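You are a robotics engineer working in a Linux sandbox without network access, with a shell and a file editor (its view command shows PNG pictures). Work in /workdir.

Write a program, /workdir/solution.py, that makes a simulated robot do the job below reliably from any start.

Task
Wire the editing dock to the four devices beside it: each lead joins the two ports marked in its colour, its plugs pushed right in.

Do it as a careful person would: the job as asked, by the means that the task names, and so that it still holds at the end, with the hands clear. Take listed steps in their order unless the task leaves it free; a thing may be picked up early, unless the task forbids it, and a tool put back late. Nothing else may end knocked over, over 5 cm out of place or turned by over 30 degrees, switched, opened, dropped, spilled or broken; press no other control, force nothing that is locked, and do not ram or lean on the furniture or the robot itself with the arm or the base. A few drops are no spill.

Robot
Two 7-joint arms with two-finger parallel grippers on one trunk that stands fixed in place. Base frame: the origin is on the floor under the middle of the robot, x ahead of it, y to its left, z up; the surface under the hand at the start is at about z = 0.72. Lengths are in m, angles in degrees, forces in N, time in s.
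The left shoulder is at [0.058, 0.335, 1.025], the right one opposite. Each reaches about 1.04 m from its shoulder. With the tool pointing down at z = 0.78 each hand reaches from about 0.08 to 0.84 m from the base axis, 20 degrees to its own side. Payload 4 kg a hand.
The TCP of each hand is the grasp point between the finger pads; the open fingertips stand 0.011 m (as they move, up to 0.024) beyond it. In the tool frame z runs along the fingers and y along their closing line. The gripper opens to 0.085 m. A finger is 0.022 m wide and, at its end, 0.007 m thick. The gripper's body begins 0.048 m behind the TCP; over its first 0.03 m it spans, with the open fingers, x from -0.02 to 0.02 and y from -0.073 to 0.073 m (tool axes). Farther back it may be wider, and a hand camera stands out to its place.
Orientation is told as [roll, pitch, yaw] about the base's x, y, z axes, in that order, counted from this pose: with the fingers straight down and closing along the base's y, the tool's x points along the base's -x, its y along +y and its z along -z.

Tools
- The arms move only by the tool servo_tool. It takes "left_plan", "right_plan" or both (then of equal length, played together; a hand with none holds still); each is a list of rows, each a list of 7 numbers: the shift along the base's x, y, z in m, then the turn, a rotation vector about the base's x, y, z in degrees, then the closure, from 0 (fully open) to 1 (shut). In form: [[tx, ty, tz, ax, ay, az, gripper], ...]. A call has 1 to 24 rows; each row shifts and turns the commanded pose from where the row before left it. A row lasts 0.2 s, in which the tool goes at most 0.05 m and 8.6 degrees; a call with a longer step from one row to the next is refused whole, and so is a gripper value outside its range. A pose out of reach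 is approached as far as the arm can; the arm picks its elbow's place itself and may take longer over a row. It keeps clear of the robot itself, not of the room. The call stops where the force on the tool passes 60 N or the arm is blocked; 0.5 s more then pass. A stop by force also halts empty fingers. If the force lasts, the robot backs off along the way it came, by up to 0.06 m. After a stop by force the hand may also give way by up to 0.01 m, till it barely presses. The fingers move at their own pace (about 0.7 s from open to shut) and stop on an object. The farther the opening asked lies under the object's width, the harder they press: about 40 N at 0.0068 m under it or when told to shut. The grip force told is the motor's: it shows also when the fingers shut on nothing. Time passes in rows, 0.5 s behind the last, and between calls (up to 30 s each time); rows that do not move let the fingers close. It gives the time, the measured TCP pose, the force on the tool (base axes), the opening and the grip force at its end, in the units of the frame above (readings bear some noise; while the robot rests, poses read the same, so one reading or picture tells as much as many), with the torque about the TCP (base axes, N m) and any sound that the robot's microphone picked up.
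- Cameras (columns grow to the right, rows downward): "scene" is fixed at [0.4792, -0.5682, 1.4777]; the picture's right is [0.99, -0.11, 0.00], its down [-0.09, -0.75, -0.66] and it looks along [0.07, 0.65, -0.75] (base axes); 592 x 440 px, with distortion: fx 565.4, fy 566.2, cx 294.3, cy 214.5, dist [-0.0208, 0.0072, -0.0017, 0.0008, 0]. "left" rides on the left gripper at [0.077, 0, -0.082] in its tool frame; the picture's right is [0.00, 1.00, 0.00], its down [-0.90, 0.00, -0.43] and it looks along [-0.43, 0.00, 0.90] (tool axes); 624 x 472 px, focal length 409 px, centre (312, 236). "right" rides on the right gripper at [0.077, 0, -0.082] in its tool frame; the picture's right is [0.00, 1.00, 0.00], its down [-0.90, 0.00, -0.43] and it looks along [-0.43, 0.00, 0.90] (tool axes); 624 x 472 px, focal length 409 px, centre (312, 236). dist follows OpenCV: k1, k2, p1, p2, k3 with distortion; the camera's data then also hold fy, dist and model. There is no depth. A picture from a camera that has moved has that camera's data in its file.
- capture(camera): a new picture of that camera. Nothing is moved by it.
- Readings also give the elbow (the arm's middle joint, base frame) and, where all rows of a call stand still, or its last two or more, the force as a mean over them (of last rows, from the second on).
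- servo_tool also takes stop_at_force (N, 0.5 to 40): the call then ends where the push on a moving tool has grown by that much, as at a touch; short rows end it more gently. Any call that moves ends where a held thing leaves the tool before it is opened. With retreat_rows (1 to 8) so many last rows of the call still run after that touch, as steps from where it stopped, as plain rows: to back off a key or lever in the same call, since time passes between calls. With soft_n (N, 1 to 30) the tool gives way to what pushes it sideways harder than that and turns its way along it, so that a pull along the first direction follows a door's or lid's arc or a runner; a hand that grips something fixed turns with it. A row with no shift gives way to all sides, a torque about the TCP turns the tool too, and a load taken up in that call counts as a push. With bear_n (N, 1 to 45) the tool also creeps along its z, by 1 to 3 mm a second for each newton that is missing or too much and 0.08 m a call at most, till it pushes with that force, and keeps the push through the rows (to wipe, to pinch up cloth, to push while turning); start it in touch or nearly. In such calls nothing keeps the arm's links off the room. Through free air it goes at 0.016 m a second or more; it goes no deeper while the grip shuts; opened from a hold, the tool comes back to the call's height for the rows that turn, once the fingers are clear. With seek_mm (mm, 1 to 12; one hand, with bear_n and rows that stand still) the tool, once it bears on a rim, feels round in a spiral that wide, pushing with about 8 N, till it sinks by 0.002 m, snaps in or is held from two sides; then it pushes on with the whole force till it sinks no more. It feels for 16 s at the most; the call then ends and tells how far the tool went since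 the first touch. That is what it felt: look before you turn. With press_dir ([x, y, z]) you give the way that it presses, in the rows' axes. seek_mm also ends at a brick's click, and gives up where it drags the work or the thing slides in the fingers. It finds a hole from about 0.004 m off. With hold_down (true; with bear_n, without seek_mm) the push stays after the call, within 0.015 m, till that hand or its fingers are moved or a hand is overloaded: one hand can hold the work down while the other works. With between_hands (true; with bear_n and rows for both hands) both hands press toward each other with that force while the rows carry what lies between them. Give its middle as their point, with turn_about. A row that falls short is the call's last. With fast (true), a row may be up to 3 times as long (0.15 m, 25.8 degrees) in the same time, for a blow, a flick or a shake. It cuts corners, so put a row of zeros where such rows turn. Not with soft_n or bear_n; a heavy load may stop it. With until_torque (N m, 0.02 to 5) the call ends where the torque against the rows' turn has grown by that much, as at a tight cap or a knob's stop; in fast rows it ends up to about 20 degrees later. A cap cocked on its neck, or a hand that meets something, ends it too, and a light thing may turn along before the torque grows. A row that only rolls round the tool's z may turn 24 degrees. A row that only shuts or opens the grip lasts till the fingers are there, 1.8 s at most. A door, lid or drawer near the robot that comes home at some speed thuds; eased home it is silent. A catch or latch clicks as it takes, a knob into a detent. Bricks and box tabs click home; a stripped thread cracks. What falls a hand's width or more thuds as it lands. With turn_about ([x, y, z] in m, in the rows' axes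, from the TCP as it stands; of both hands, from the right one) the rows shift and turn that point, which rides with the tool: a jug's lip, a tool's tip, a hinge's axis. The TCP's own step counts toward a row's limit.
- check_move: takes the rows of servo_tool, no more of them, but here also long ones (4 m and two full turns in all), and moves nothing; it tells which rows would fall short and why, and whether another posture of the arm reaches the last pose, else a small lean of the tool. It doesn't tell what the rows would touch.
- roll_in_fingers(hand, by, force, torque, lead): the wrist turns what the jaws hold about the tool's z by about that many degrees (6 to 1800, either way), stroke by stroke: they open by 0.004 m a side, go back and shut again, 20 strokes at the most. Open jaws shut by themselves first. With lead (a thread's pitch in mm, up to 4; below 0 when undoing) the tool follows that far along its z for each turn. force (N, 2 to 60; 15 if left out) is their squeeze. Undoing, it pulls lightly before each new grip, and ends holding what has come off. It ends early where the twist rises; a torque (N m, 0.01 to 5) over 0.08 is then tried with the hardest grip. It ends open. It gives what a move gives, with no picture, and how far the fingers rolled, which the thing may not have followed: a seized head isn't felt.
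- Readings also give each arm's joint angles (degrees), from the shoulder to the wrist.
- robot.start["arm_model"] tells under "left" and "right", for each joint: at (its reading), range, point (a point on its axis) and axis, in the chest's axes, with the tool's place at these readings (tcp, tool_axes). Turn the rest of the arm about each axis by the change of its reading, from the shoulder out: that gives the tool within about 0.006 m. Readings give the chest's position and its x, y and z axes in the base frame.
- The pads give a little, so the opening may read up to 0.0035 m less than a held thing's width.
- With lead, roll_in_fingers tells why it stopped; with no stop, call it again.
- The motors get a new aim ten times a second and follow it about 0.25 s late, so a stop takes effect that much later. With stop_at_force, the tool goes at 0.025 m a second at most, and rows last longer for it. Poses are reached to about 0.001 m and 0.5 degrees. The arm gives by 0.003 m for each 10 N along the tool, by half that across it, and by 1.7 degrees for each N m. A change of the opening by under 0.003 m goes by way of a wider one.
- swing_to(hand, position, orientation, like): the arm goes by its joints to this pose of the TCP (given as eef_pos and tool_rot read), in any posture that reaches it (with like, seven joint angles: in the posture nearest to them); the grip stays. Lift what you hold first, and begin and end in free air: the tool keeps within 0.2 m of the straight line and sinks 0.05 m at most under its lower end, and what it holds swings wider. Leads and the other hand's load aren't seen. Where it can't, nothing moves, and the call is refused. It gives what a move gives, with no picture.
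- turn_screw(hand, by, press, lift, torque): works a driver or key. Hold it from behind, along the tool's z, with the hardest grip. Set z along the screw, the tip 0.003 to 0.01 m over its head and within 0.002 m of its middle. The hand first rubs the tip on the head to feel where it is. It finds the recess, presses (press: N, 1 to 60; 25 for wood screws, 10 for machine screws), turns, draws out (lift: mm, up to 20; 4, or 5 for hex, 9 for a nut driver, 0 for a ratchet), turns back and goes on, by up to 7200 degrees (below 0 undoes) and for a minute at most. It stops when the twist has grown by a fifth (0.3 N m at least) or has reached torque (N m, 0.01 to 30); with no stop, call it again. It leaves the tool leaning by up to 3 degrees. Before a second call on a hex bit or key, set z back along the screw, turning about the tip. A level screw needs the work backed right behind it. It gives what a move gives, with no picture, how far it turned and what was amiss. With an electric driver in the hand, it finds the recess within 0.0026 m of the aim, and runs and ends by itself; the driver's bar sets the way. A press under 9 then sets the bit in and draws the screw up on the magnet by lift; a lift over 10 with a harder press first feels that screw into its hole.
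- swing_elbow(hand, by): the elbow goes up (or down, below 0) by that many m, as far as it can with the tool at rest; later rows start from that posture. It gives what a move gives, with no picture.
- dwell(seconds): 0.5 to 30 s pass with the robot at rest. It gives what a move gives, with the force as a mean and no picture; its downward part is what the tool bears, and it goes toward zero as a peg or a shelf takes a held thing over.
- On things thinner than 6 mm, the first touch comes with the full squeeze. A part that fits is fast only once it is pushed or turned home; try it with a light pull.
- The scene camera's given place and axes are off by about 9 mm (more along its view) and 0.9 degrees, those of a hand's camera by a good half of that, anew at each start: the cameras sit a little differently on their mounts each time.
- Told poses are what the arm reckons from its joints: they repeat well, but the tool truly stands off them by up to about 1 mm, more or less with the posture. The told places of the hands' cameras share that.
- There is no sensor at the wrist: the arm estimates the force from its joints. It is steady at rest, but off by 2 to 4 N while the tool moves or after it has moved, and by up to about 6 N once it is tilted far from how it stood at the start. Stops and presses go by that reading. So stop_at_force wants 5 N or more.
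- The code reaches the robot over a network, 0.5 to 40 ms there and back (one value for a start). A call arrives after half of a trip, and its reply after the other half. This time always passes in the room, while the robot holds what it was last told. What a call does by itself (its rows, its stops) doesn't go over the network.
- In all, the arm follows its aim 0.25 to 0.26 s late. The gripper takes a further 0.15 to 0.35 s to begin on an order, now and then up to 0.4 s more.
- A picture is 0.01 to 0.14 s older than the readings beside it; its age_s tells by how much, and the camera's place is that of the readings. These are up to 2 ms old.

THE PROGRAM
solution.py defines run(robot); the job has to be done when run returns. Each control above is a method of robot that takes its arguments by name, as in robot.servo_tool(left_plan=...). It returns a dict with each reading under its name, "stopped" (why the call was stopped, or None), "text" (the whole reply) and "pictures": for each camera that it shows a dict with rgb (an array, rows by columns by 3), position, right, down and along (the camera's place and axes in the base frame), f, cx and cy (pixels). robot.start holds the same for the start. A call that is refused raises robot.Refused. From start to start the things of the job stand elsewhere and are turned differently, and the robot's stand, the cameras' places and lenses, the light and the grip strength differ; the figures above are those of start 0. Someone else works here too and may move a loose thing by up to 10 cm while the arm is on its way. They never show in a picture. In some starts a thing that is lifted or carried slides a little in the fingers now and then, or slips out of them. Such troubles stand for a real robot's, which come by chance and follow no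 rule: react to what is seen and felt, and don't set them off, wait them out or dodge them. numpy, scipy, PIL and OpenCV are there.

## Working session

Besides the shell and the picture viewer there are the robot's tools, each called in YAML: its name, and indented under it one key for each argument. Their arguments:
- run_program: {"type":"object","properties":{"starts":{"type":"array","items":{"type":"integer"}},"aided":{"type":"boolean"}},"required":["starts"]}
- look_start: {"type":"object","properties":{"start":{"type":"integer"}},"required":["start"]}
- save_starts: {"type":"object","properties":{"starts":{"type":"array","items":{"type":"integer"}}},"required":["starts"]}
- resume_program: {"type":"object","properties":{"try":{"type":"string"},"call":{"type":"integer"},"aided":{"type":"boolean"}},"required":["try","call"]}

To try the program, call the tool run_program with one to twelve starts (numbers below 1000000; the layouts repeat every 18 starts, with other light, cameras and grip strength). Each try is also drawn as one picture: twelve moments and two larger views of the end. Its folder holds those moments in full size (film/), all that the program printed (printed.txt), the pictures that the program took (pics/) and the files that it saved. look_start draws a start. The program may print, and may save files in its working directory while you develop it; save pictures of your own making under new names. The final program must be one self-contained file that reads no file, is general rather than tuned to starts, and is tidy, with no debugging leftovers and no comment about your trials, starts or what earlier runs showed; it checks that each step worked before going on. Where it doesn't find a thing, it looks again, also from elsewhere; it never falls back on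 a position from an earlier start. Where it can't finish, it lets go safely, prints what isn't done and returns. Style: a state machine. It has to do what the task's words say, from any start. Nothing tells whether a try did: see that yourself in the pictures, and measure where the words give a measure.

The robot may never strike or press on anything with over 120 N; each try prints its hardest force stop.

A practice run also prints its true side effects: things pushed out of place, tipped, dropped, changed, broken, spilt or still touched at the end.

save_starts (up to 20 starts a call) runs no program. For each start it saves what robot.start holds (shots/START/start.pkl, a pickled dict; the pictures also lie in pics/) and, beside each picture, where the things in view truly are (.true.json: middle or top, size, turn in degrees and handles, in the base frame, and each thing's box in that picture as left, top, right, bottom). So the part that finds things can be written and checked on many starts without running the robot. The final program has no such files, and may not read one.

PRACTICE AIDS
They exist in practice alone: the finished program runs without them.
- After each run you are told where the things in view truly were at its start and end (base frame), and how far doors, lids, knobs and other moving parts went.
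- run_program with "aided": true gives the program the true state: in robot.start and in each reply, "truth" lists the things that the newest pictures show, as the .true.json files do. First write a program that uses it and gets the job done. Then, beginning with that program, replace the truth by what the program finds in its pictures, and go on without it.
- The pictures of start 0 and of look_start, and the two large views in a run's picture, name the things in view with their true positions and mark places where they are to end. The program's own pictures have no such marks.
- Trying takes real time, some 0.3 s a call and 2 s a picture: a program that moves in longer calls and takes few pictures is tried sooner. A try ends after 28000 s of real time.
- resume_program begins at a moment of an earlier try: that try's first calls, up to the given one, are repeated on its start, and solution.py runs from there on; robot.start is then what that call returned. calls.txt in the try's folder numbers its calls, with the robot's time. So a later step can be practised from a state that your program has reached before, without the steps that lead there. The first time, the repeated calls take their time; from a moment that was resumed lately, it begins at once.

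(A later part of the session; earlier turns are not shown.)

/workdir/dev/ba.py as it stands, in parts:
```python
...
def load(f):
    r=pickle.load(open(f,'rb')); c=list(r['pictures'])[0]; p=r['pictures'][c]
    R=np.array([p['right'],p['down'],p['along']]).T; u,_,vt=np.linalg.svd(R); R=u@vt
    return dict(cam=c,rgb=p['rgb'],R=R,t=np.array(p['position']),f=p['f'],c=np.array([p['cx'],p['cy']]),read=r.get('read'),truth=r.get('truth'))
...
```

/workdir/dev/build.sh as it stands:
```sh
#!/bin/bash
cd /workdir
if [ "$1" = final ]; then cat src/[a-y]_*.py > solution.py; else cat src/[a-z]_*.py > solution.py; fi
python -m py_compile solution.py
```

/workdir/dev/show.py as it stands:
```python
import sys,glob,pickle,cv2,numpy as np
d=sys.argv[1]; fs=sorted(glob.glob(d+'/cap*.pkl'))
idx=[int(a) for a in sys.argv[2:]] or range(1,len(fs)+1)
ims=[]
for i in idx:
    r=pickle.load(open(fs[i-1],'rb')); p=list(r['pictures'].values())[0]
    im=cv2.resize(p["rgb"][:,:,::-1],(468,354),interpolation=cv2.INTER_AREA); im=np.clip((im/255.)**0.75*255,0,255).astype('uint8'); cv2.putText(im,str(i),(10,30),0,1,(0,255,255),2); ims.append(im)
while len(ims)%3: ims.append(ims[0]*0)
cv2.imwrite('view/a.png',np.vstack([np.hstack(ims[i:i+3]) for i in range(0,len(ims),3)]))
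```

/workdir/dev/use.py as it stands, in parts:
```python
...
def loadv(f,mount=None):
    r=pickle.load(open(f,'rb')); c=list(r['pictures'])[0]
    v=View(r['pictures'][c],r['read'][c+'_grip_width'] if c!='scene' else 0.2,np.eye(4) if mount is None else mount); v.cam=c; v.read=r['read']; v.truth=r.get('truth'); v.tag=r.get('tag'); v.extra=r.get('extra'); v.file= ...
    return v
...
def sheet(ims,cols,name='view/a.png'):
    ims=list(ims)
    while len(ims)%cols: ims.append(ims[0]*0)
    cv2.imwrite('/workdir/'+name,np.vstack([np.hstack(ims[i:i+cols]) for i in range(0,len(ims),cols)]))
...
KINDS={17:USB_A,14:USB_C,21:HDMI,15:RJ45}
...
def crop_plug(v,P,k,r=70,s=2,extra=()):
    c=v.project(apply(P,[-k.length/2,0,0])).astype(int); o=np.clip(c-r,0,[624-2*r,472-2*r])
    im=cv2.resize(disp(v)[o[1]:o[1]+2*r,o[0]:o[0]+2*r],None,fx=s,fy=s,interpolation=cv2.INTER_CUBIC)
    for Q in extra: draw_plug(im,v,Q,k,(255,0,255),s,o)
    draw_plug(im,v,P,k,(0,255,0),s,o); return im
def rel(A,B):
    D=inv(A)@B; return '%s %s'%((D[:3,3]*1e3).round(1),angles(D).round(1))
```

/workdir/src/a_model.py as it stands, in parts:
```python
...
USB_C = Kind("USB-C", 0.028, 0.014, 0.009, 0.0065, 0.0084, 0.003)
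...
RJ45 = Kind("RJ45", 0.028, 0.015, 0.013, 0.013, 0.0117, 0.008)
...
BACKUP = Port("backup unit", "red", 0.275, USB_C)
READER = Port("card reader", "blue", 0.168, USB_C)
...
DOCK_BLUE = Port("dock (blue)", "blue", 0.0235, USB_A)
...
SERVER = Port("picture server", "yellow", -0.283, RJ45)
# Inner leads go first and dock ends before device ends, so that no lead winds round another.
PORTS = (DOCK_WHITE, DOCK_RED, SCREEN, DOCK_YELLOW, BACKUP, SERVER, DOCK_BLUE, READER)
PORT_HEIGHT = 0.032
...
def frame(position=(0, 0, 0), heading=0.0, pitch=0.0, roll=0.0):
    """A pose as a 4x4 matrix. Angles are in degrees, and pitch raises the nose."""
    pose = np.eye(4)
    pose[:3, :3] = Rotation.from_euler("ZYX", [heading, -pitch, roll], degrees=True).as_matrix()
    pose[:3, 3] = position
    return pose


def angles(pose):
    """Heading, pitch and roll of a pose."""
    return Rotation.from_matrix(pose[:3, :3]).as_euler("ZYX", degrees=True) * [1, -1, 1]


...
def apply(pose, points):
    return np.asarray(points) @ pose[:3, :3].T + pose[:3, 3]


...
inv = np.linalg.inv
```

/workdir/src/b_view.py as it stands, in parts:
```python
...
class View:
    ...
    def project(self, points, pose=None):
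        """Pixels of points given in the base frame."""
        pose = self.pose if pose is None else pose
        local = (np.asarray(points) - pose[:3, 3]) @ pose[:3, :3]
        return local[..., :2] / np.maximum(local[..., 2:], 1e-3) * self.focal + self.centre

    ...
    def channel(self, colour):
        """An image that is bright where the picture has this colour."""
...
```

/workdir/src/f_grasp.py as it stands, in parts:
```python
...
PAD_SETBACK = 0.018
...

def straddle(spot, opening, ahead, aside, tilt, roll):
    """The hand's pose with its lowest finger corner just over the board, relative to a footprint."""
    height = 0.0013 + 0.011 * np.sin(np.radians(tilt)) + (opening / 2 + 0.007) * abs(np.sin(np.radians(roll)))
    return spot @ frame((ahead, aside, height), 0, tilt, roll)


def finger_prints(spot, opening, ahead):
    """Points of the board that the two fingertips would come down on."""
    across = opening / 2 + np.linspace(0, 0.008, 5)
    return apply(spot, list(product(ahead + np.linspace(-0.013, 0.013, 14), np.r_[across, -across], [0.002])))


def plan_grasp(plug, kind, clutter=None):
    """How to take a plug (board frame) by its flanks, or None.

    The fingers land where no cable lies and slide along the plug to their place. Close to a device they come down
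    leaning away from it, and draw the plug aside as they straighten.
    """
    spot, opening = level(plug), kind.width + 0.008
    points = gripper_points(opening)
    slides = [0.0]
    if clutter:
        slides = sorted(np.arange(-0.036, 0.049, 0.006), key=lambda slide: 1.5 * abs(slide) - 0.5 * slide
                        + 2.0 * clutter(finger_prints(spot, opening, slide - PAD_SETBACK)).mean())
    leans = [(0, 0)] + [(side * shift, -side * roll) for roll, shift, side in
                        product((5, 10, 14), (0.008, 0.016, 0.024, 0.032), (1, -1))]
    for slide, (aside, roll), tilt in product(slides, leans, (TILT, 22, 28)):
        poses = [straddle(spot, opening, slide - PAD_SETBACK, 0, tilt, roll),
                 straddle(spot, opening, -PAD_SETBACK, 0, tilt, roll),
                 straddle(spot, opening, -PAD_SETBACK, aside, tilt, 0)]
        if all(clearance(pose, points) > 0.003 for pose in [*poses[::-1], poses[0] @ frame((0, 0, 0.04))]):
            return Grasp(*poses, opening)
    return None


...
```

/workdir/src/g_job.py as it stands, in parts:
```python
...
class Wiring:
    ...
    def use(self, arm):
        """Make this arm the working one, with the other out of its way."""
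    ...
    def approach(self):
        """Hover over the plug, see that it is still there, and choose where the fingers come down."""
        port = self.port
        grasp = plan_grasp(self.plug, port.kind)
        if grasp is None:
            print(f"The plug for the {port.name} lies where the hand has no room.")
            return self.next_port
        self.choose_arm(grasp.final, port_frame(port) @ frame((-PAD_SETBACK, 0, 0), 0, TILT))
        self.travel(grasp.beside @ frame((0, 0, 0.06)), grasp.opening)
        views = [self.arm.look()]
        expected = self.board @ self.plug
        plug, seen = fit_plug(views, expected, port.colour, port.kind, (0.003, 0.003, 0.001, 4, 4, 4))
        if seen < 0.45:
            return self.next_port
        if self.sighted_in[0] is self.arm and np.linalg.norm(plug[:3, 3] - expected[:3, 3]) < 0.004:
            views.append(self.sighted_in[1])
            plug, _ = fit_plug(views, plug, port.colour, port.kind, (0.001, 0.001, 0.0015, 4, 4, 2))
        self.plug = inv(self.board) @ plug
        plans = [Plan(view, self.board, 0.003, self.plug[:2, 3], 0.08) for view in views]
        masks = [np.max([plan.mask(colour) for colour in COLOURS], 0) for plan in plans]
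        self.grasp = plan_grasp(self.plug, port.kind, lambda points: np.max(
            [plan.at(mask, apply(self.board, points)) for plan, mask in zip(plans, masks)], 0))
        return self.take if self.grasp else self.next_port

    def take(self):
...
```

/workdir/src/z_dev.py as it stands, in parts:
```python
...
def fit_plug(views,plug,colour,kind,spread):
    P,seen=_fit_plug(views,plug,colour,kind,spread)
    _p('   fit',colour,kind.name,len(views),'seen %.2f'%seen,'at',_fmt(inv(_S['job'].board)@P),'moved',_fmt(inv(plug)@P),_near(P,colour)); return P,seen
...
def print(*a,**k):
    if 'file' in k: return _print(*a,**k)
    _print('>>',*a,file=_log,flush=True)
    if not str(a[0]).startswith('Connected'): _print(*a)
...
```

View /workdir/view/a.png

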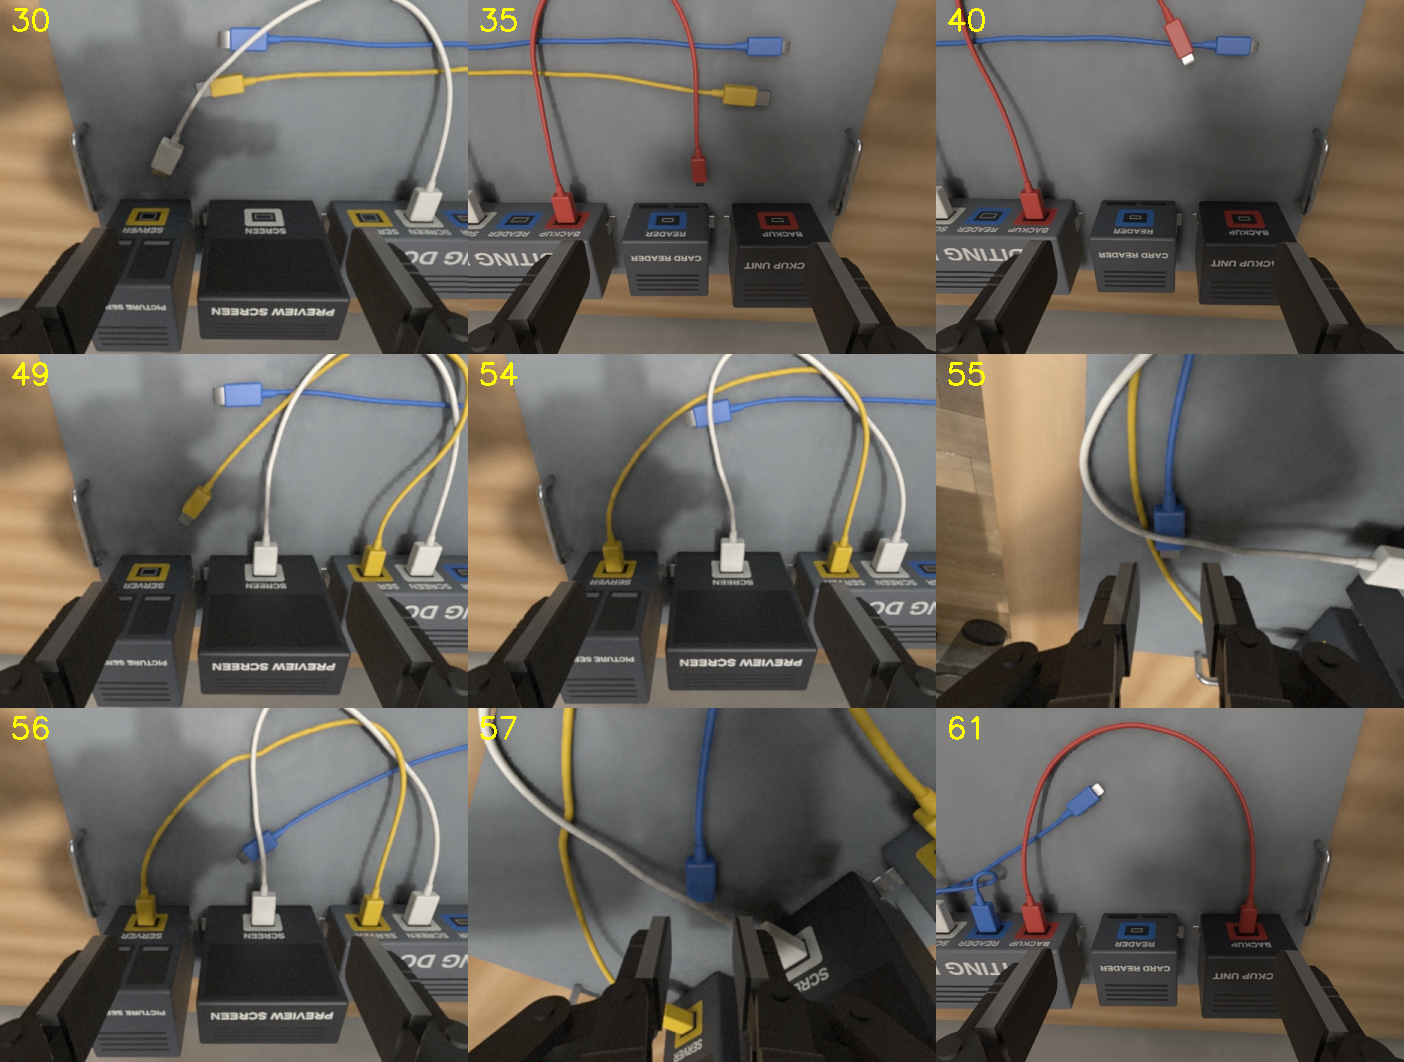

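```bash
cd /workdir; python - <<'E'
import re
def sub(f,a,b):
    s=open(f).read(); assert s.count(a)==1,(f,a,s.count(a)); open(f,'w').write(s.replace(a,b))
sub('src/a_model.py','DOCK_YELLOW, BACKUP, SERVER, DOCK_BLUE, READER)','DOCK_YELLOW, BACKUP, DOCK_BLUE, SERVER, READER)')
sub('src/f_grasp.py','''def straddle(spot, opening, ahead, aside, tilt, roll):''','''def straddle(spot, opening, ahead, aside, tilt, roll, lift=0.0):''')
sub('src/f_grasp.py','height = 0.0013 + 0.011','height = lift + 0.0013 + 0.011')
sub('src/f_grasp.py','''    slides = [0.0]
    if clutter:
        slides = sorted(np.arange(-0.036, 0.049, 0.006), key=lambda slide: 1.5 * abs(slide) - 0.5 * slide
                        + 2.0 * clutter(finger_prints(spot, opening, slide - PAD_SETBACK)).mean())
''','''    slides, lift = [0.0], 0.0
    if clutter:
        lift = 0.003 * (clutter(finger_prints(spot, opening, -PAD_SETBACK)).mean() > 0.03)
        slides = (0.012,) if lift else (0.0,)
''')
s=open('src/f_grasp.py').read()
s=s.replace('0, tilt, roll),','0, tilt, roll, lift),').replace('aside, tilt, 0)]','aside, tilt, 0, lift)]')
open('src/f_grasp.py','w').write(s)
sub('src/g_job.py','''np.linalg.norm(plug[:3, 3] - expected[:3, 3]) < 0.004:
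            views.append(self.sighted_in[1])
            plug, _ = fit_plug(views, plug, port.colour, port.kind, (0.001, 0.001, 0.0015, 4, 4, 2))''','''np.linalg.norm(plug[:3, 3] - expected[:3, 3]) < 0.012:
            views.append(self.sighted_in[1])
            plug, _ = fit_plug(views, plug, port.colour, port.kind, (0.003, 0.002, 0.003, 4, 6, 2))''')
E
dev/build.sh; python - <<'E'
import json,glob
t=json.load(open(glob.glob('/workdir/shots/0/pics/*scene*.true.json')[0]))
t=t if isinstance(t,list) else t.get('things',t)
print([x['name'] for x in t])
E
```

```text
['red lead', 'red plug', 'red plug', 'blue lead', 'blue plug', 'blue plug', 'white lead', 'white plug', 'white plug', 'yellow lead', 'yellow plug', 'yellow plug', 'dock board']
```

run_program:
  starts: [19,20,21]
  aided: true

```text
start 19: the program ran to its end; ended at 435 s after 332 calls; force stops 0; side effects: none; picture: runs/013_start19/film.png
truly, at the start (base frame, m): red lead middle [0.409, 0.47, 0.733]; red plug middle [0.567, 0.316, 0.736], turned -134.0 degrees; red plug middle [0.253, 0.622, 0.735], turned 46.0 degrees; blue lead middle [0.359, 0.418, 0.733]; blue plug middle [0.517, 0.265, 0.736], turned -134.0 degrees; blue plug middle [0.202, 0.57, 0.735], turned 46.0 degrees; white lead middle [0.478, 0.453, 0.734]; white plug middle [0.321, 0.605, 0.736], turned 46.0 degrees; white plug middle [0.635, 0.301, 0.736], turned -134.0 degrees; yellow lead middle [0.428, 0.402, 0.734]; yellow plug middle [0.268, 0.557, 0.737], turned 46.0 degrees; yellow plug middle [0.588, 0.247, 0.737], turned -134.0 degrees; dock board middle [0.461, 0.478, 0.788], turned -44.0 degrees
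truly, at the end (base frame, m): red lead middle [0.301, 0.432, 0.68]; red plug middle [0.429, 0.547, 0.763], turned -45.0 degrees; red plug middle [0.255, 0.397, 0.496], turned 106.0 degrees; blue lead middle [0.34, 0.48, 0.747]; blue plug middle [0.463, 0.514, 0.763], turned -44.0 degrees; blue plug middle [0.359, 0.615, 0.762], turned -45.0 degrees; white lead middle [0.464, 0.354, 0.745]; white plug middle [0.495, 0.481, 0.763], turned -47.0 degrees; white plug middle [0.602, 0.376, 0.762], turned -44.0 degrees; yellow lead middle [0.526, 0.307, 0.748]; yellow plug middle [0.532, 0.45, 0.763], turned -44.0 degrees; yellow plug middle [0.684, 0.302, 0.763], turned -44.0 degrees; dock board middle [0.462, 0.48, 0.788], turned -44.0 degrees
take: the pose is out of reach
take: the pose is out of reach
take: the pose is out of reach
take: the pose is out of reach
Not done: no plug in the backup unit.

start 20: the program ran to its end; ended at 349 s after 238 calls; force stops 0; side effects: none; picture: runs/013_start20/film.png
truly, at the start (base frame, m): red lead middle [0.643, -0.02, 0.733]; red plug middle [0.643, -0.241, 0.736], turned -180.0 degrees; red plug middle [0.643, 0.198, 0.735], turned 0.0 degrees; blue lead middle [0.571, -0.02, 0.733]; blue plug middle [0.571, -0.241, 0.736], turned -180.0 degrees; blue plug middle [0.571, 0.198, 0.735], turned 0.0 degrees; white lead middle [0.679, -0.081, 0.734]; white plug middle [0.679, 0.137, 0.736], turned 0.0 degrees; white plug middle [0.679, -0.3, 0.736], turned -180.0 degrees; yellow lead middle [0.607, -0.081, 0.734]; yellow plug middle [0.607, 0.141, 0.737], turned 0.0 degrees; yellow plug middle [0.607, -0.304, 0.737], turned -180.0 degrees; dock board middle [0.685, -0.051, 0.788], turned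 -90.0 degrees
truly, at the end (base frame, m): red lead middle [0.603, 0.123, 0.746]; red plug middle [0.709, 0.019, 0.762], turned -90.0 degrees; red plug middle [0.709, 0.224, 0.763], turned -90.0 degrees; blue lead middle [0.597, 0.043, 0.746]; blue plug middle [0.709, -0.028, 0.763], turned -90.0 degrees; blue plug middle [0.709, 0.116, 0.762], turned -89.0 degrees; white lead middle [0.596, -0.143, 0.746]; white plug middle [0.709, -0.075, 0.763], turned -90.0 degrees; white plug middle [0.709, -0.223, 0.763], turned -90.0 degrees; yellow lead middle [0.606, -0.218, 0.748]; yellow plug middle [0.713, -0.122, 0.763], turned -90.0 degrees; yellow plug middle [0.713, -0.334, 0.763], turned -90.0 degrees
All four leads are connected.

start 21: the program ran to its end; ended at 806 s after 562 calls; force stops 0; side effects: none; picture: runs/013_start21/film.png
truly, at the start (base frame, m): red lead middle [0.634, 0.065, 0.733]; red plug middle [0.644, -0.155, 0.736], turned -177.0 degrees; red plug middle [0.624, 0.283, 0.735], turned 3.0 degrees; blue lead middle [0.562, 0.062, 0.733]; blue plug middle [0.572, -0.158, 0.736], turned -177.0 degrees; blue plug middle [0.552, 0.28, 0.735], turned 3.0 degrees; white lead middle [0.672, 0.006, 0.734]; white plug middle [0.663, 0.224, 0.736], turned 3.0 degrees; white plug middle [0.682, -0.212, 0.736], turned -177.0 degrees; yellow lead middle [0.601, 0.003, 0.734]; yellow plug middle [0.59, 0.225, 0.737], turned 3.0 degrees; yellow plug middle [0.611, -0.219, 0.737], turned -177.0 degrees; dock board middle [0.677, 0.036, 0.788], turned -87.0 degrees
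truly, at the end (base frame, m): red lead middle [0.61, 0.215, 0.743]; red plug middle [0.716, 0.112, 0.762], turned -90.0 degrees; red plug middle [0.715, 0.317, 0.762], turned -89.0 degrees; blue lead middle [0.558, 0.067, 0.737]; blue plug middle [0.715, 0.065, 0.763], turned -88.0 degrees; blue plug middle [0.611, 0.123, 0.744], turned -91.0 degrees; white lead middle [0.603, -0.055, 0.746]; white plug middle [0.715, 0.018, 0.763], turned -90.0 degrees; white plug middle [0.715, -0.13, 0.763], turned -90.0 degrees; yellow lead middle [0.613, -0.12, 0.749]; yellow plug middle [0.719, -0.028, 0.763], turned -90.0 degrees; yellow plug middle [0.718, -0.241, 0.763], turned -90.0 degrees
The dock was not found.
Not done: no plug in the card reader.
```

```bash
cd /workdir; cat > dev/brief.sh <<'E'
#!/bin/bash
# one line per try of a plug
awk '/^=====/{printf "\n%s |", substr($0,7); next} /^   pic/{if(!first){printf " p%s",$2}; first=1; next} /^>>/{if($2!="Connected:") printf " >>%s", substr($0,4,70); else printf " OK"; next} /^take/{printf " %s take(s%s a%s t%s r%s)", $2,$6,$8,$10,$12; next} /^(set_down|recover|rock_home|back_off|inspect|drag|pinch|push)/{printf " %s",$1} /^find_plug/{first=0}' $1/log.txt | cut -c1-${2:-230}; echo
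E
chmod +x dev/brief.sh; for s in 19 20 21; do dev/brief.sh runs/013_start$s; done
```

```text
 p1
dock (white) try 1 | p16 left take(s-0 a16 t15 r-10) OK
dock (red) try 1 | p21 left take(s12 a-0 t15 r0) OK
preview screen try 1 | p26 left take(s12 a0 t15 r-0) OK
dock (yellow) try 1 | p31 left take(s12 a0 t15 r0) OK
backup unit try 1 | p36 left take(s12 a0 t15 r0) >>take: the pose is out of reach recover
backup unit try 2 | p39 left take(s12 a0 t15 r-0) >>take: the pose is out of reach recover
backup unit try 3 | p42 left take(s12 a0 t15 r0) >>take: the pose is out of reach recover
backup unit try 4 | p45 left take(s12 a0 t15 r0) >>take: the pose is out of reach recover
dock (blue) try 1 | p48 left take(s12 a0 t15 r0) OK
picture server try 1 | p53 left take(s0 a0 t15 r-0) set_down
picture server try 2 | p63 left take(s-0 a0 t15 r0) OK
card reader try 1 | p68 left take(s12 a-0 t15 r0) OK
backup unit try 5 | p73
backup unit try 6 | p76
backup unit try 7 | p79
backup unit try 8 | p82 inspect >>Not done: no plug in the backup unit.

 p1
dock (white) try 1 | p16 left take(s12 a16 t15 r-10) OK
dock (red) try 1 | p21 right take(s12 a0 t15 r0) OK
preview screen try 1 | p26 right take(s-0 a0 t15 r-0) OK
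dock (yellow) try 1 | p31 right take(s12 a0 t15 r0) OK
backup unit try 1 | p36 left take(s12 a0 t15 r0) OK
dock (blue) try 1 | p41 right take(s12 a0 t15 r0) OK
picture server try 1 | p46 right take(s0 a0 t15 r0) OK
card reader try 1 | p51 left take(s-0 a-0 t15 r0) OK inspect >>All four leads are connected.

 p1
dock (white) try 1 | p16 left take(s12 a16 t15 r-10) OK
dock (red) try 1 | p21 left take(s12 a0 t15 r0) OK
preview screen try 1 | p26 right take(s-0 a0 t15 r0) OK
dock (yellow) try 1 | p31 left take(s12 a0 t15 r-0) OK
backup unit try 1 | p36
backup unit try 2 | p39 left take(s12 a0 t15 r0) set_down
backup unit try 3 | p46 left take(s-0 a0 t15 r0) OK
dock (blue) try 1 | p51 right take(s12 a-0 t15 r0) OK
picture server try 1 | p56 right take(s0 a0 t15 r0) rock_home OK
card reader try 1 | p61 left take(s0 a0 t15 r0) set_down
card reader try 2 | p65 left take(s0 a0 t15 r0) set_down
card reader try 3 | p69 left take(s0 a0 t15 r0) set_down
card reader try 4 | p73 left take(s0 a0 t15 r0) rock_home rock_home set_down
card reader try 5 | p81 back_off_and_search >>The dock was not found. >>Not done: no plug in the card reader.
```

```bash
cd /workdir; python dev/show.py runs/013_start19 21 26 31 36 37 48 53 55 68; cp view/a.png view/b.png; python dev/show.py runs/013_start21 31 36 38 61 63 64 76 78 81;  awk '/===== card reader try 1/,/===== card reader try 2/' runs/013_start21/log.txt | cut -c1-200 | grep -v "pic\|board" | tail -8;  awk '/===== card reader try 4/,/find_board/' runs/013_start21/log.txt | cut -c1-330 | grep -v "pic\|board" | tail -22
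```

```text
   call 244 left F [0.2 0.5 1.2] w 0.014  ['left hand out of reach, approached as far as the arm can: row 2 (row 2: joint 7 at its end (1 is at the shoulder); short by 0.017 m and 1.0 degrees)']
aim left t=355 c=244 
   fit blue USB-C 1 seen 0.43 at [-85.7 168.2  44.6] [-0.5 -0.4 -1.1] moved [-0.8  0.  -0.2] [-0.3 -0.3 -1.1] err [-1.1 -0.5  0.9] [-0.  -3.4 -1.1]
   fit blue USB-C 1 seen 0.39 at [-86.5 167.8  45.2] [-0.8  2.  -1.3] moved [-1.6 -0.3  0.4] [-0.7  2.  -1.2] err [-1.9 -0.9  1.6] [-0.4 -1.  -1.3]
set_down left t=358 c=248 
let_go left t=359 c=249 
next_port left t=362 c=251 
===== card reader try 2
take left t=402 c=288 slide 0 aside 0 tilt 15 roll 0
carry left t=408 c=292 w 0.0140 held [18.5 -0.  -4.7] [  0.  -18.9  -0.2] dev [-1.   0.1  0.4] [0.4 0.  0.1]
aim left t=409 c=293 
   fit blue USB-C 1 seen 0.46 at [-84.7 167.3  45.1] [-1.2  0.5 -0.8] moved [ 0.  -0.6  0.2] [-0.9  0.3 -0.8] err [ 0.5 -0.3  0.7] [-0.5 -1.5 -0.8]
   fit blue USB-C 1 seen 0.71 at [-80.1 167.7  41.4] [ -0.6 -26.6  -0.5] moved [ 4.7 -0.2 -3.5] [ -0.3 -26.8  -0.5] err [ 5.   0.1 -3.2] [  0.1 -28.6  -0.5]
insert left t=411 c=297 w 0.0140 held [21.7 -0.2 -9.5] [ -0.6 -45.6  -0.9]
   call 300 left F [-5.3 -9.9  1.4] w 0.014  ['the left tool went since the first touch: [0.0017, 0.0027, -0.0035]']
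rock_home left t=432 c=300 
   call 301 left F [-17.9 -11.9   3.2] w 0.014  []
aim left t=436 c=302 
   fit blue USB-C 1 seen 0.87 at [-85.3 168.8  45.8] [1.2 4.2 0.5] moved [0.2 0.6 0.3] [0.9 4.  0.9] err [ 5.4  0.2 -3.7] [  1.  -24.8   1. ]
insert left t=439 c=306 w 0.0140 held [22.1  0.5 -9.5] [  0.8 -41.6   0.9]
   call 309 left F [-2.4 -6.  -9.9] w 0.014  ['the left tool went since the first touch: [0.0019, 0.002, -0.0027]']
rock_home left t=459 c=309 
   call 310 left F [-7.9 -3.5 -8. ] w 0.014  []
aim left t=464 c=311 
set_down left t=467 c=315 
let_go left t=469 c=316 
next_port left t=472 c=318 
===== card reader try 5
find_plug left t=472 c=318 
back_off_and_search left t=474 c=320 
```

View /workdir/view/b.png

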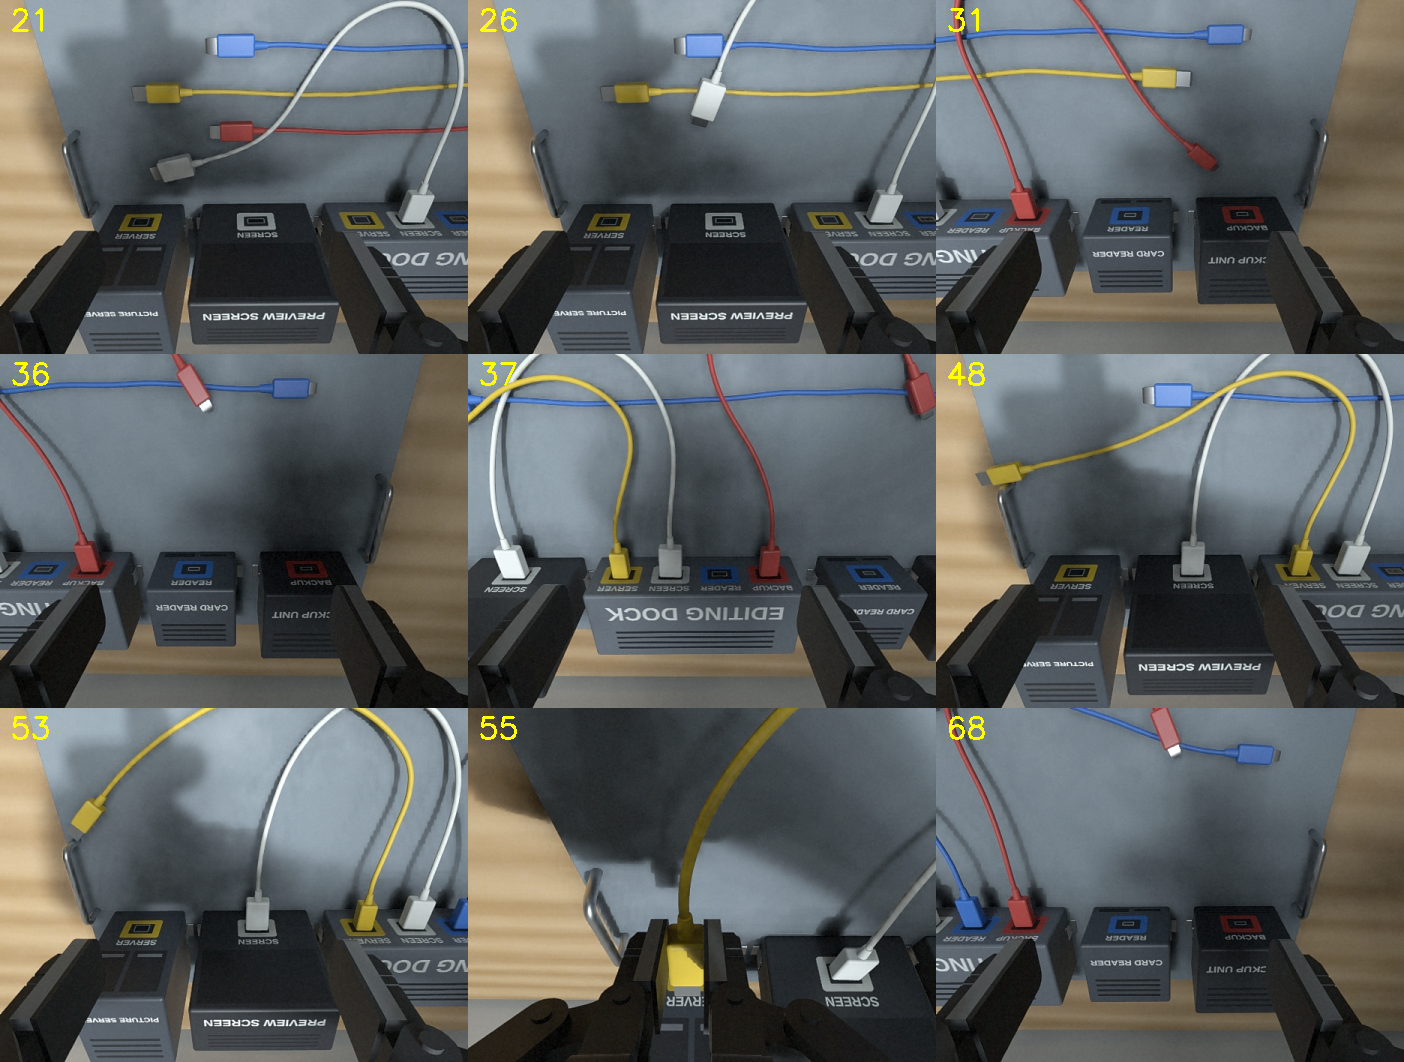

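View /workdir/view/a.png

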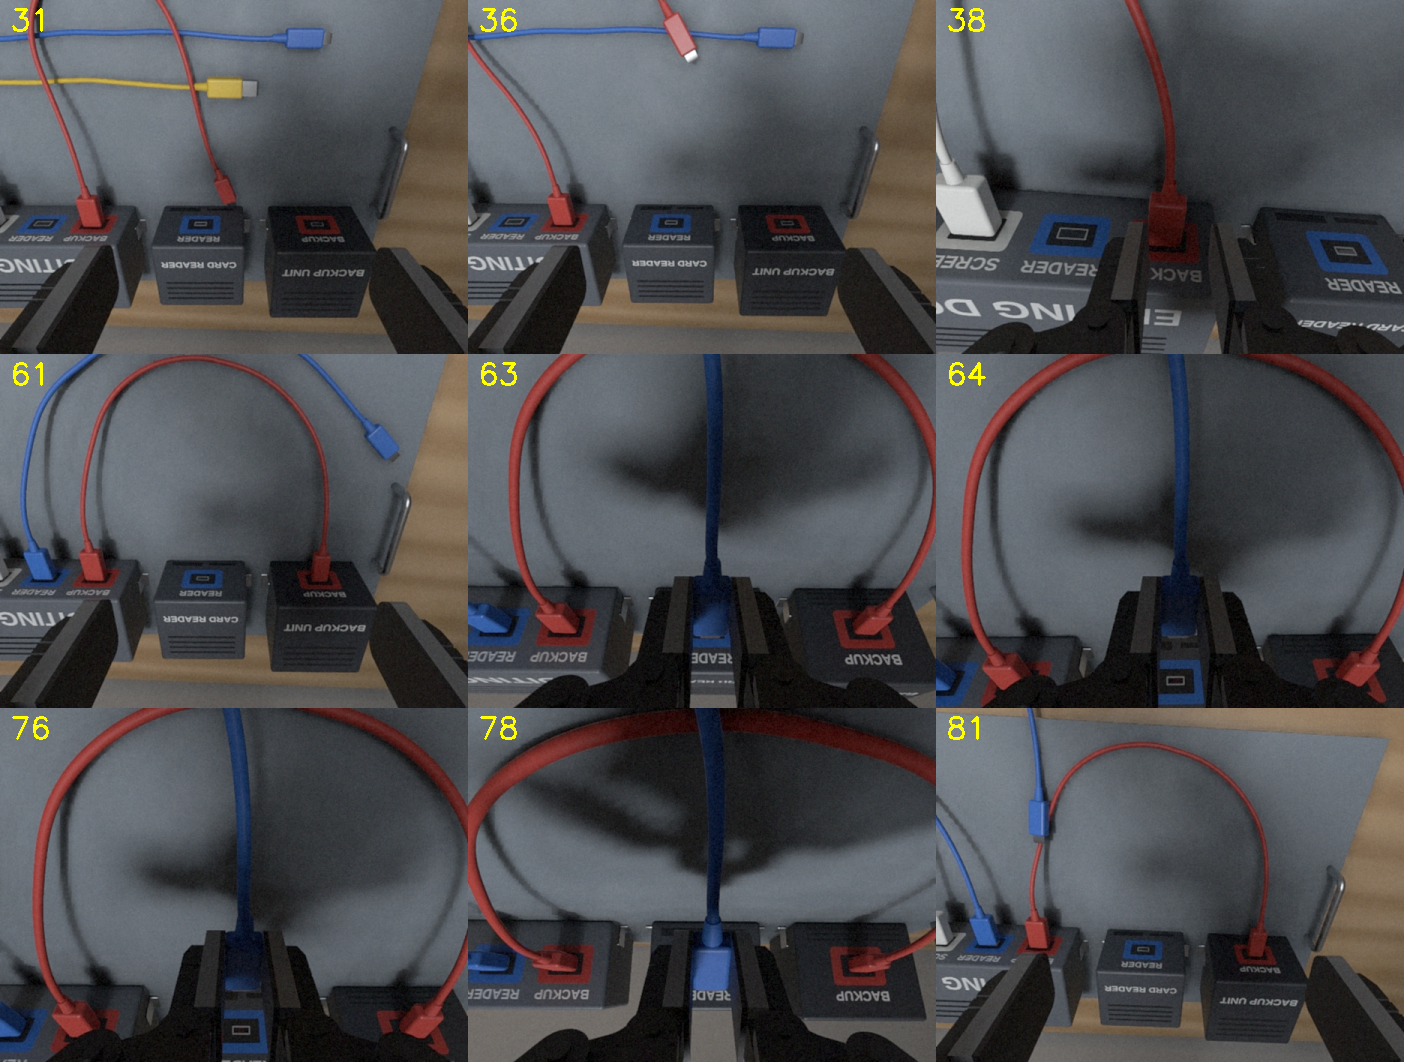

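```bash
cd /workdir; cat > dev/t7.py <<'E'
exec(open('/workdir/dev/use.py').read())
def true_near(v,colour,P):
    best=None
    for t in v.truth:
        if t['name']==colour+' plug':
            k=KINDS[round(t['size'][0]*1000)]
            T=frame(t['centre'],t['yaw']+90,t['tilt']-90)@frame((t['size'][2]/2-k.tip,0,0)); T[:3,3]+=v.extra['bias']
            if best is None or np.linalg.norm(T[:3,3]-P[:3,3])<np.linalg.norm(best[:3,3]-P[:3,3]): best=T
    return best
def inhand(runs):
    out=[]
    for r in runs:
        for f in sorted(glob.glob(r+'/cap*.pkl')):
            v=loadv(f)
            if v.tag=='aim' and v.extra['held'] is not None:
                v.mount=v.extra['mount']; P=v.extra['hand']@v.extra['held']
                if abs((inv(v.extra['board'])@P)[0,3]+0.085)<0.002 and abs(angles(inv(v.extra['board'])@P)[1])<2: out.append(v)
    return out
if __name__=='__main__':
    ims=[]
    for f,c,k in (('013_start21/cap_064','blue',USB_C),('013_start21/cap_076','blue',USB_C),('013_start19/cap_056','yellow',RJ45),('013_start21/cap_042','red',USB_C)):
        v=loadv('/workdir/runs/'+f+'.pkl'); v.mount=v.extra['mount']; P=v.extra['hand']@v.extra['held']
        T=true_near(v,c,P); print(rel(T,P))
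        im=crop_plug(v,T,k,80,2); ims.append(im)
        cc=v.project(apply(T,[-k.length/2,0,0])).astype(int); o=np.clip(cc-80,0,[624-160,472-160])
        for ch in (v.channel(c)*2+60, (np.log(v.rgb[...,{'blue':2,'red':0,'yellow':1}[c]]+6)-np.log(v.rgb[...,{'blue':0,'red':1,'yellow':2}[c]]+6))*130+40):
            ims.append(cv2.cvtColor(cv2.resize(np.clip(ch[o[1]:o[1]+160,o[0]:o[0]+160],0,255).astype('uint8'),None,fx=2,fy=2),cv2.COLOR_GRAY2BGR))
    sheet([ims[3*j+i] for i in range(3) for j in range(4)],4)
E
python dev/t7.py; awk '/===== picture server try 1/,/===== picture server try 2/' runs/013_start19/log.txt | cut -c1-330 | grep -v "board" | tail -32 | grep -v "^aim\|pic"
```

```text
[-0.3 -0.5  1.1] [ 0.3 -3.1 -0. ]
[0.5 0.3 0.4] [ 0.5 -1.9  0. ]
[-3.1 -1.2  0.5] [-0.3 -5.4 -0.1]
   fit yellow RJ45 1 seen 0.78 at [ -85.4 -282.9   44.4] [0.3 1.3 1.3] moved [-1.1  0.6  0.2] [0.  1.6 1.4] err [-4.2 -0.6  0.9] [-0.3 -3.7  1.2]
insert left t=287 c=217 w 0.0149 held [18.   0.6 -0.3] [  0.1 -19.   -0.5]
   call 221 left F [-1.6 -0.6 -0.8] w 0.0149 stopped in row 3 (left hand): it sank and bears again, or is held from two sides; the commanded pose is now the measured one ['the left tool went since the first touch: [0.007, 0.0079, 0.0038]', 'heard: snap']
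   call 222 left F [-2.1 -0.6 -0.9] w 0.0149  ['heard: pop']
   fit yellow RJ45 1 seen 0.74 at [ -85.7 -283.4   44.3] [-0.3 -0.4 -0. ] moved [-0.6 -0.1 -0.3] [-0.1 -0.3  0.2] err [-5.6 -1.   0.9] [ 0.2 -4.4 -0. ]
insert left t=298 c=226 w 0.0149 held [17.3  0.5 -0.4] [ -0.  -19.3  -0.3]
   call 230 left F [-1.9 -1.6 -0.6] w 0.0149 stopped in row 3 (left hand): it sank and bears again, or is held from two sides; the commanded pose is now the measured one ['the left tool went since the first touch: [0.0081, 0.0084, 0.0053]', 'heard: snap']
   call 231 left F [-1.9 -2.6 -0.8] w 0.0149  ['heard: pop']
   fit yellow RJ45 1 seen 0.74 at [ -83.4 -283.9   45.3] [-0.6 -0.3  0. ] moved [ 0.8  0.  -0.2] [-0.3 -0.4  0.1] err [-4.6 -0.6  1. ] [ 0.1 -3.3  0. ]
insert left t=310 c=235 w 0.0149 held [18.   0.5 -0.8] [ -0.3 -19.7  -0.4]
   call 238 left F [-2.6 -0.4 -1.8] w 0.0149 stopped in row 3 (left hand): it sank and bears again, or is held from two sides; the commanded pose is now the measured one ['the left tool went since the first touch: [0.0099, 0.0106, 0.0076]', 'heard: snap']
   call 239 left F [-1.7  0.5 -0.6] w 0.0149  ['heard: pop']
   fit yellow RJ45 1 seen 0.78 at [ -85.5 -282.8   44. ] [0.2 0.4 0.2] moved [ 0.1  0.2 -0. ] [0.  0.3 0. ] err [-4.4  0.1  0.6] [-0.1 -3.6  0.2]
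insert left t=323 c=243 w 0.0149 held [18.1  0.7 -0.9] [ -0.3 -19.4  -0.4]
   call 246 left F [-2.5 -2.7 -1.4] w 0.0149 stopped in row 3 (left hand): it sank and bears again, or is held from two sides; the commanded pose is now the measured one ['the left tool went since the first touch: [0.0075, 0.0073, 0.002]', 'heard: snap']
   call 247 left F [-1.4  2.1 -0.5] w 0.0149  ['heard: pop']
set_down left t=331 c=247 
let_go left t=332 c=248 
next_port left t=335 c=250 Traceback (most recent call last):
  File "/workdir/dev/t7.py", line 22, in <module>
    v=loadv('/workdir/runs/'+f+'.pkl'); v.mount=v.extra['mount']; P=v.extra['hand']@v.extra['held']
                                                                    ~~~~~~~~~~~~~~~^~~~~~~~~~~~~~~~
ValueError: matmul: Input operand 1 does not have enough dimensions (has 0, gufunc core with signature (n?,k),(k,m?)->(n?,m?) requires 1)
```

View /workdir/view/a.png

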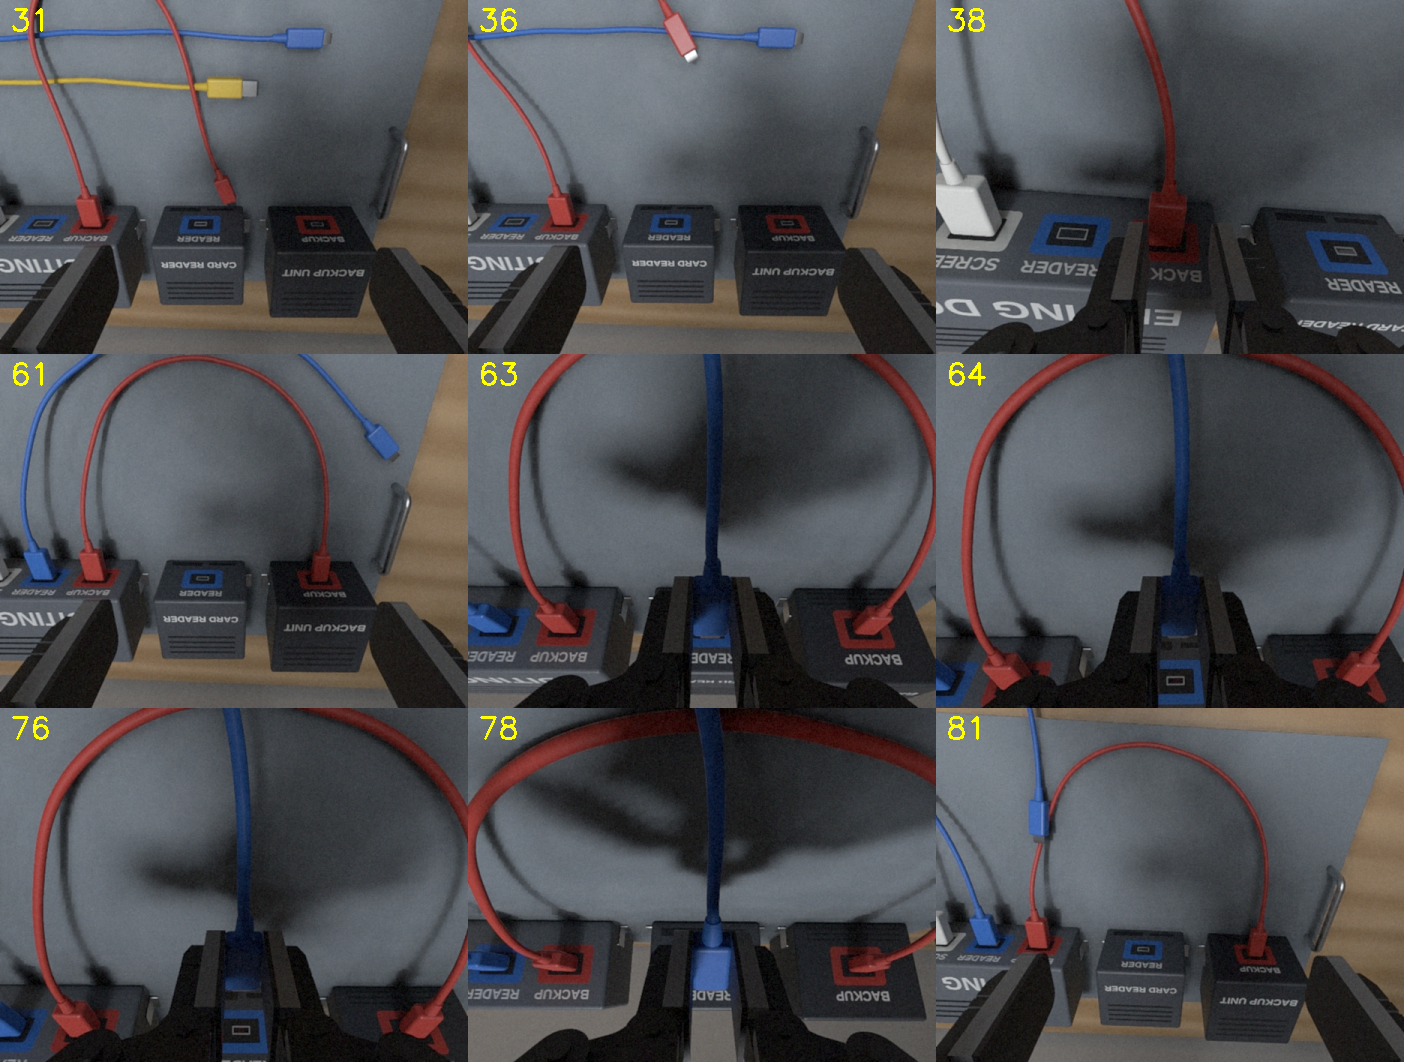

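```bash
cd /workdir; sed -i "s#013_start21/cap_042#013_start21/cap_048#" dev/t7.py; python dev/t7.py; awk '/===== picture server try 1/,/===== picture server try 2/' runs/013_start19/log.txt | cut -c1-230 | grep  "fit\|carry" | head -5
```

```text
[-0.3 -0.5  1.1] [ 0.3 -3.1 -0. ]
[0.5 0.3 0.4] [ 0.5 -1.9  0. ]
[-3.1 -1.2  0.5] [-0.3 -5.4 -0.1]
[-1.3  0.1  0.2] [-0.3 -6.9  1.1]
   fit yellow RJ45 1 seen 1.00 at [ -94.5 -329.6    6.1] [-45.6  -1.1  -0.8] moved [ 0.2 -0.7 -0.4] [-0.6 -1.1 -0.8] err [-1.8 -1.7 -0.7] [-0.3 -1.1 -0.8]
   fit yellow RJ45 1 seen 0.22 at [  7.2 -56.7   7.4] [ 4.5  1.4 -0.3] moved [7.2 0.3 0.9] [ 4.5  1.4 -0.3] err [  7.7  13.1 -25.5] [ 3.7  1.4 -0.3]
   fit yellow RJ45 1 seen 1.00 at [ -93.5 -329.6    5.7] [-45.7  -2.9  -0.6] moved [ 0.7  0.7 -0.4] [-0.  -1.8  0.3] err [-1.  -1.  -1.1] [-0.4 -2.9 -0.6]
   fit yellow RJ45 2 seen 1.00 at [ -95.5 -328.     8.1] [-46.4  -5.5  -3.4] moved [-2.7 -0.4  2.3] [-0.8 -2.6 -2.8] err [-3.6 -1.3  1.3] [-1.2 -5.5 -3.4]
carry left t=283 c=212 w 0.0149 held [19.  -0.  -0.9] [  0.  -20.6  -1.9] dev [-0.6  0.4  0.1] [0.1 0.1 0.3]
```

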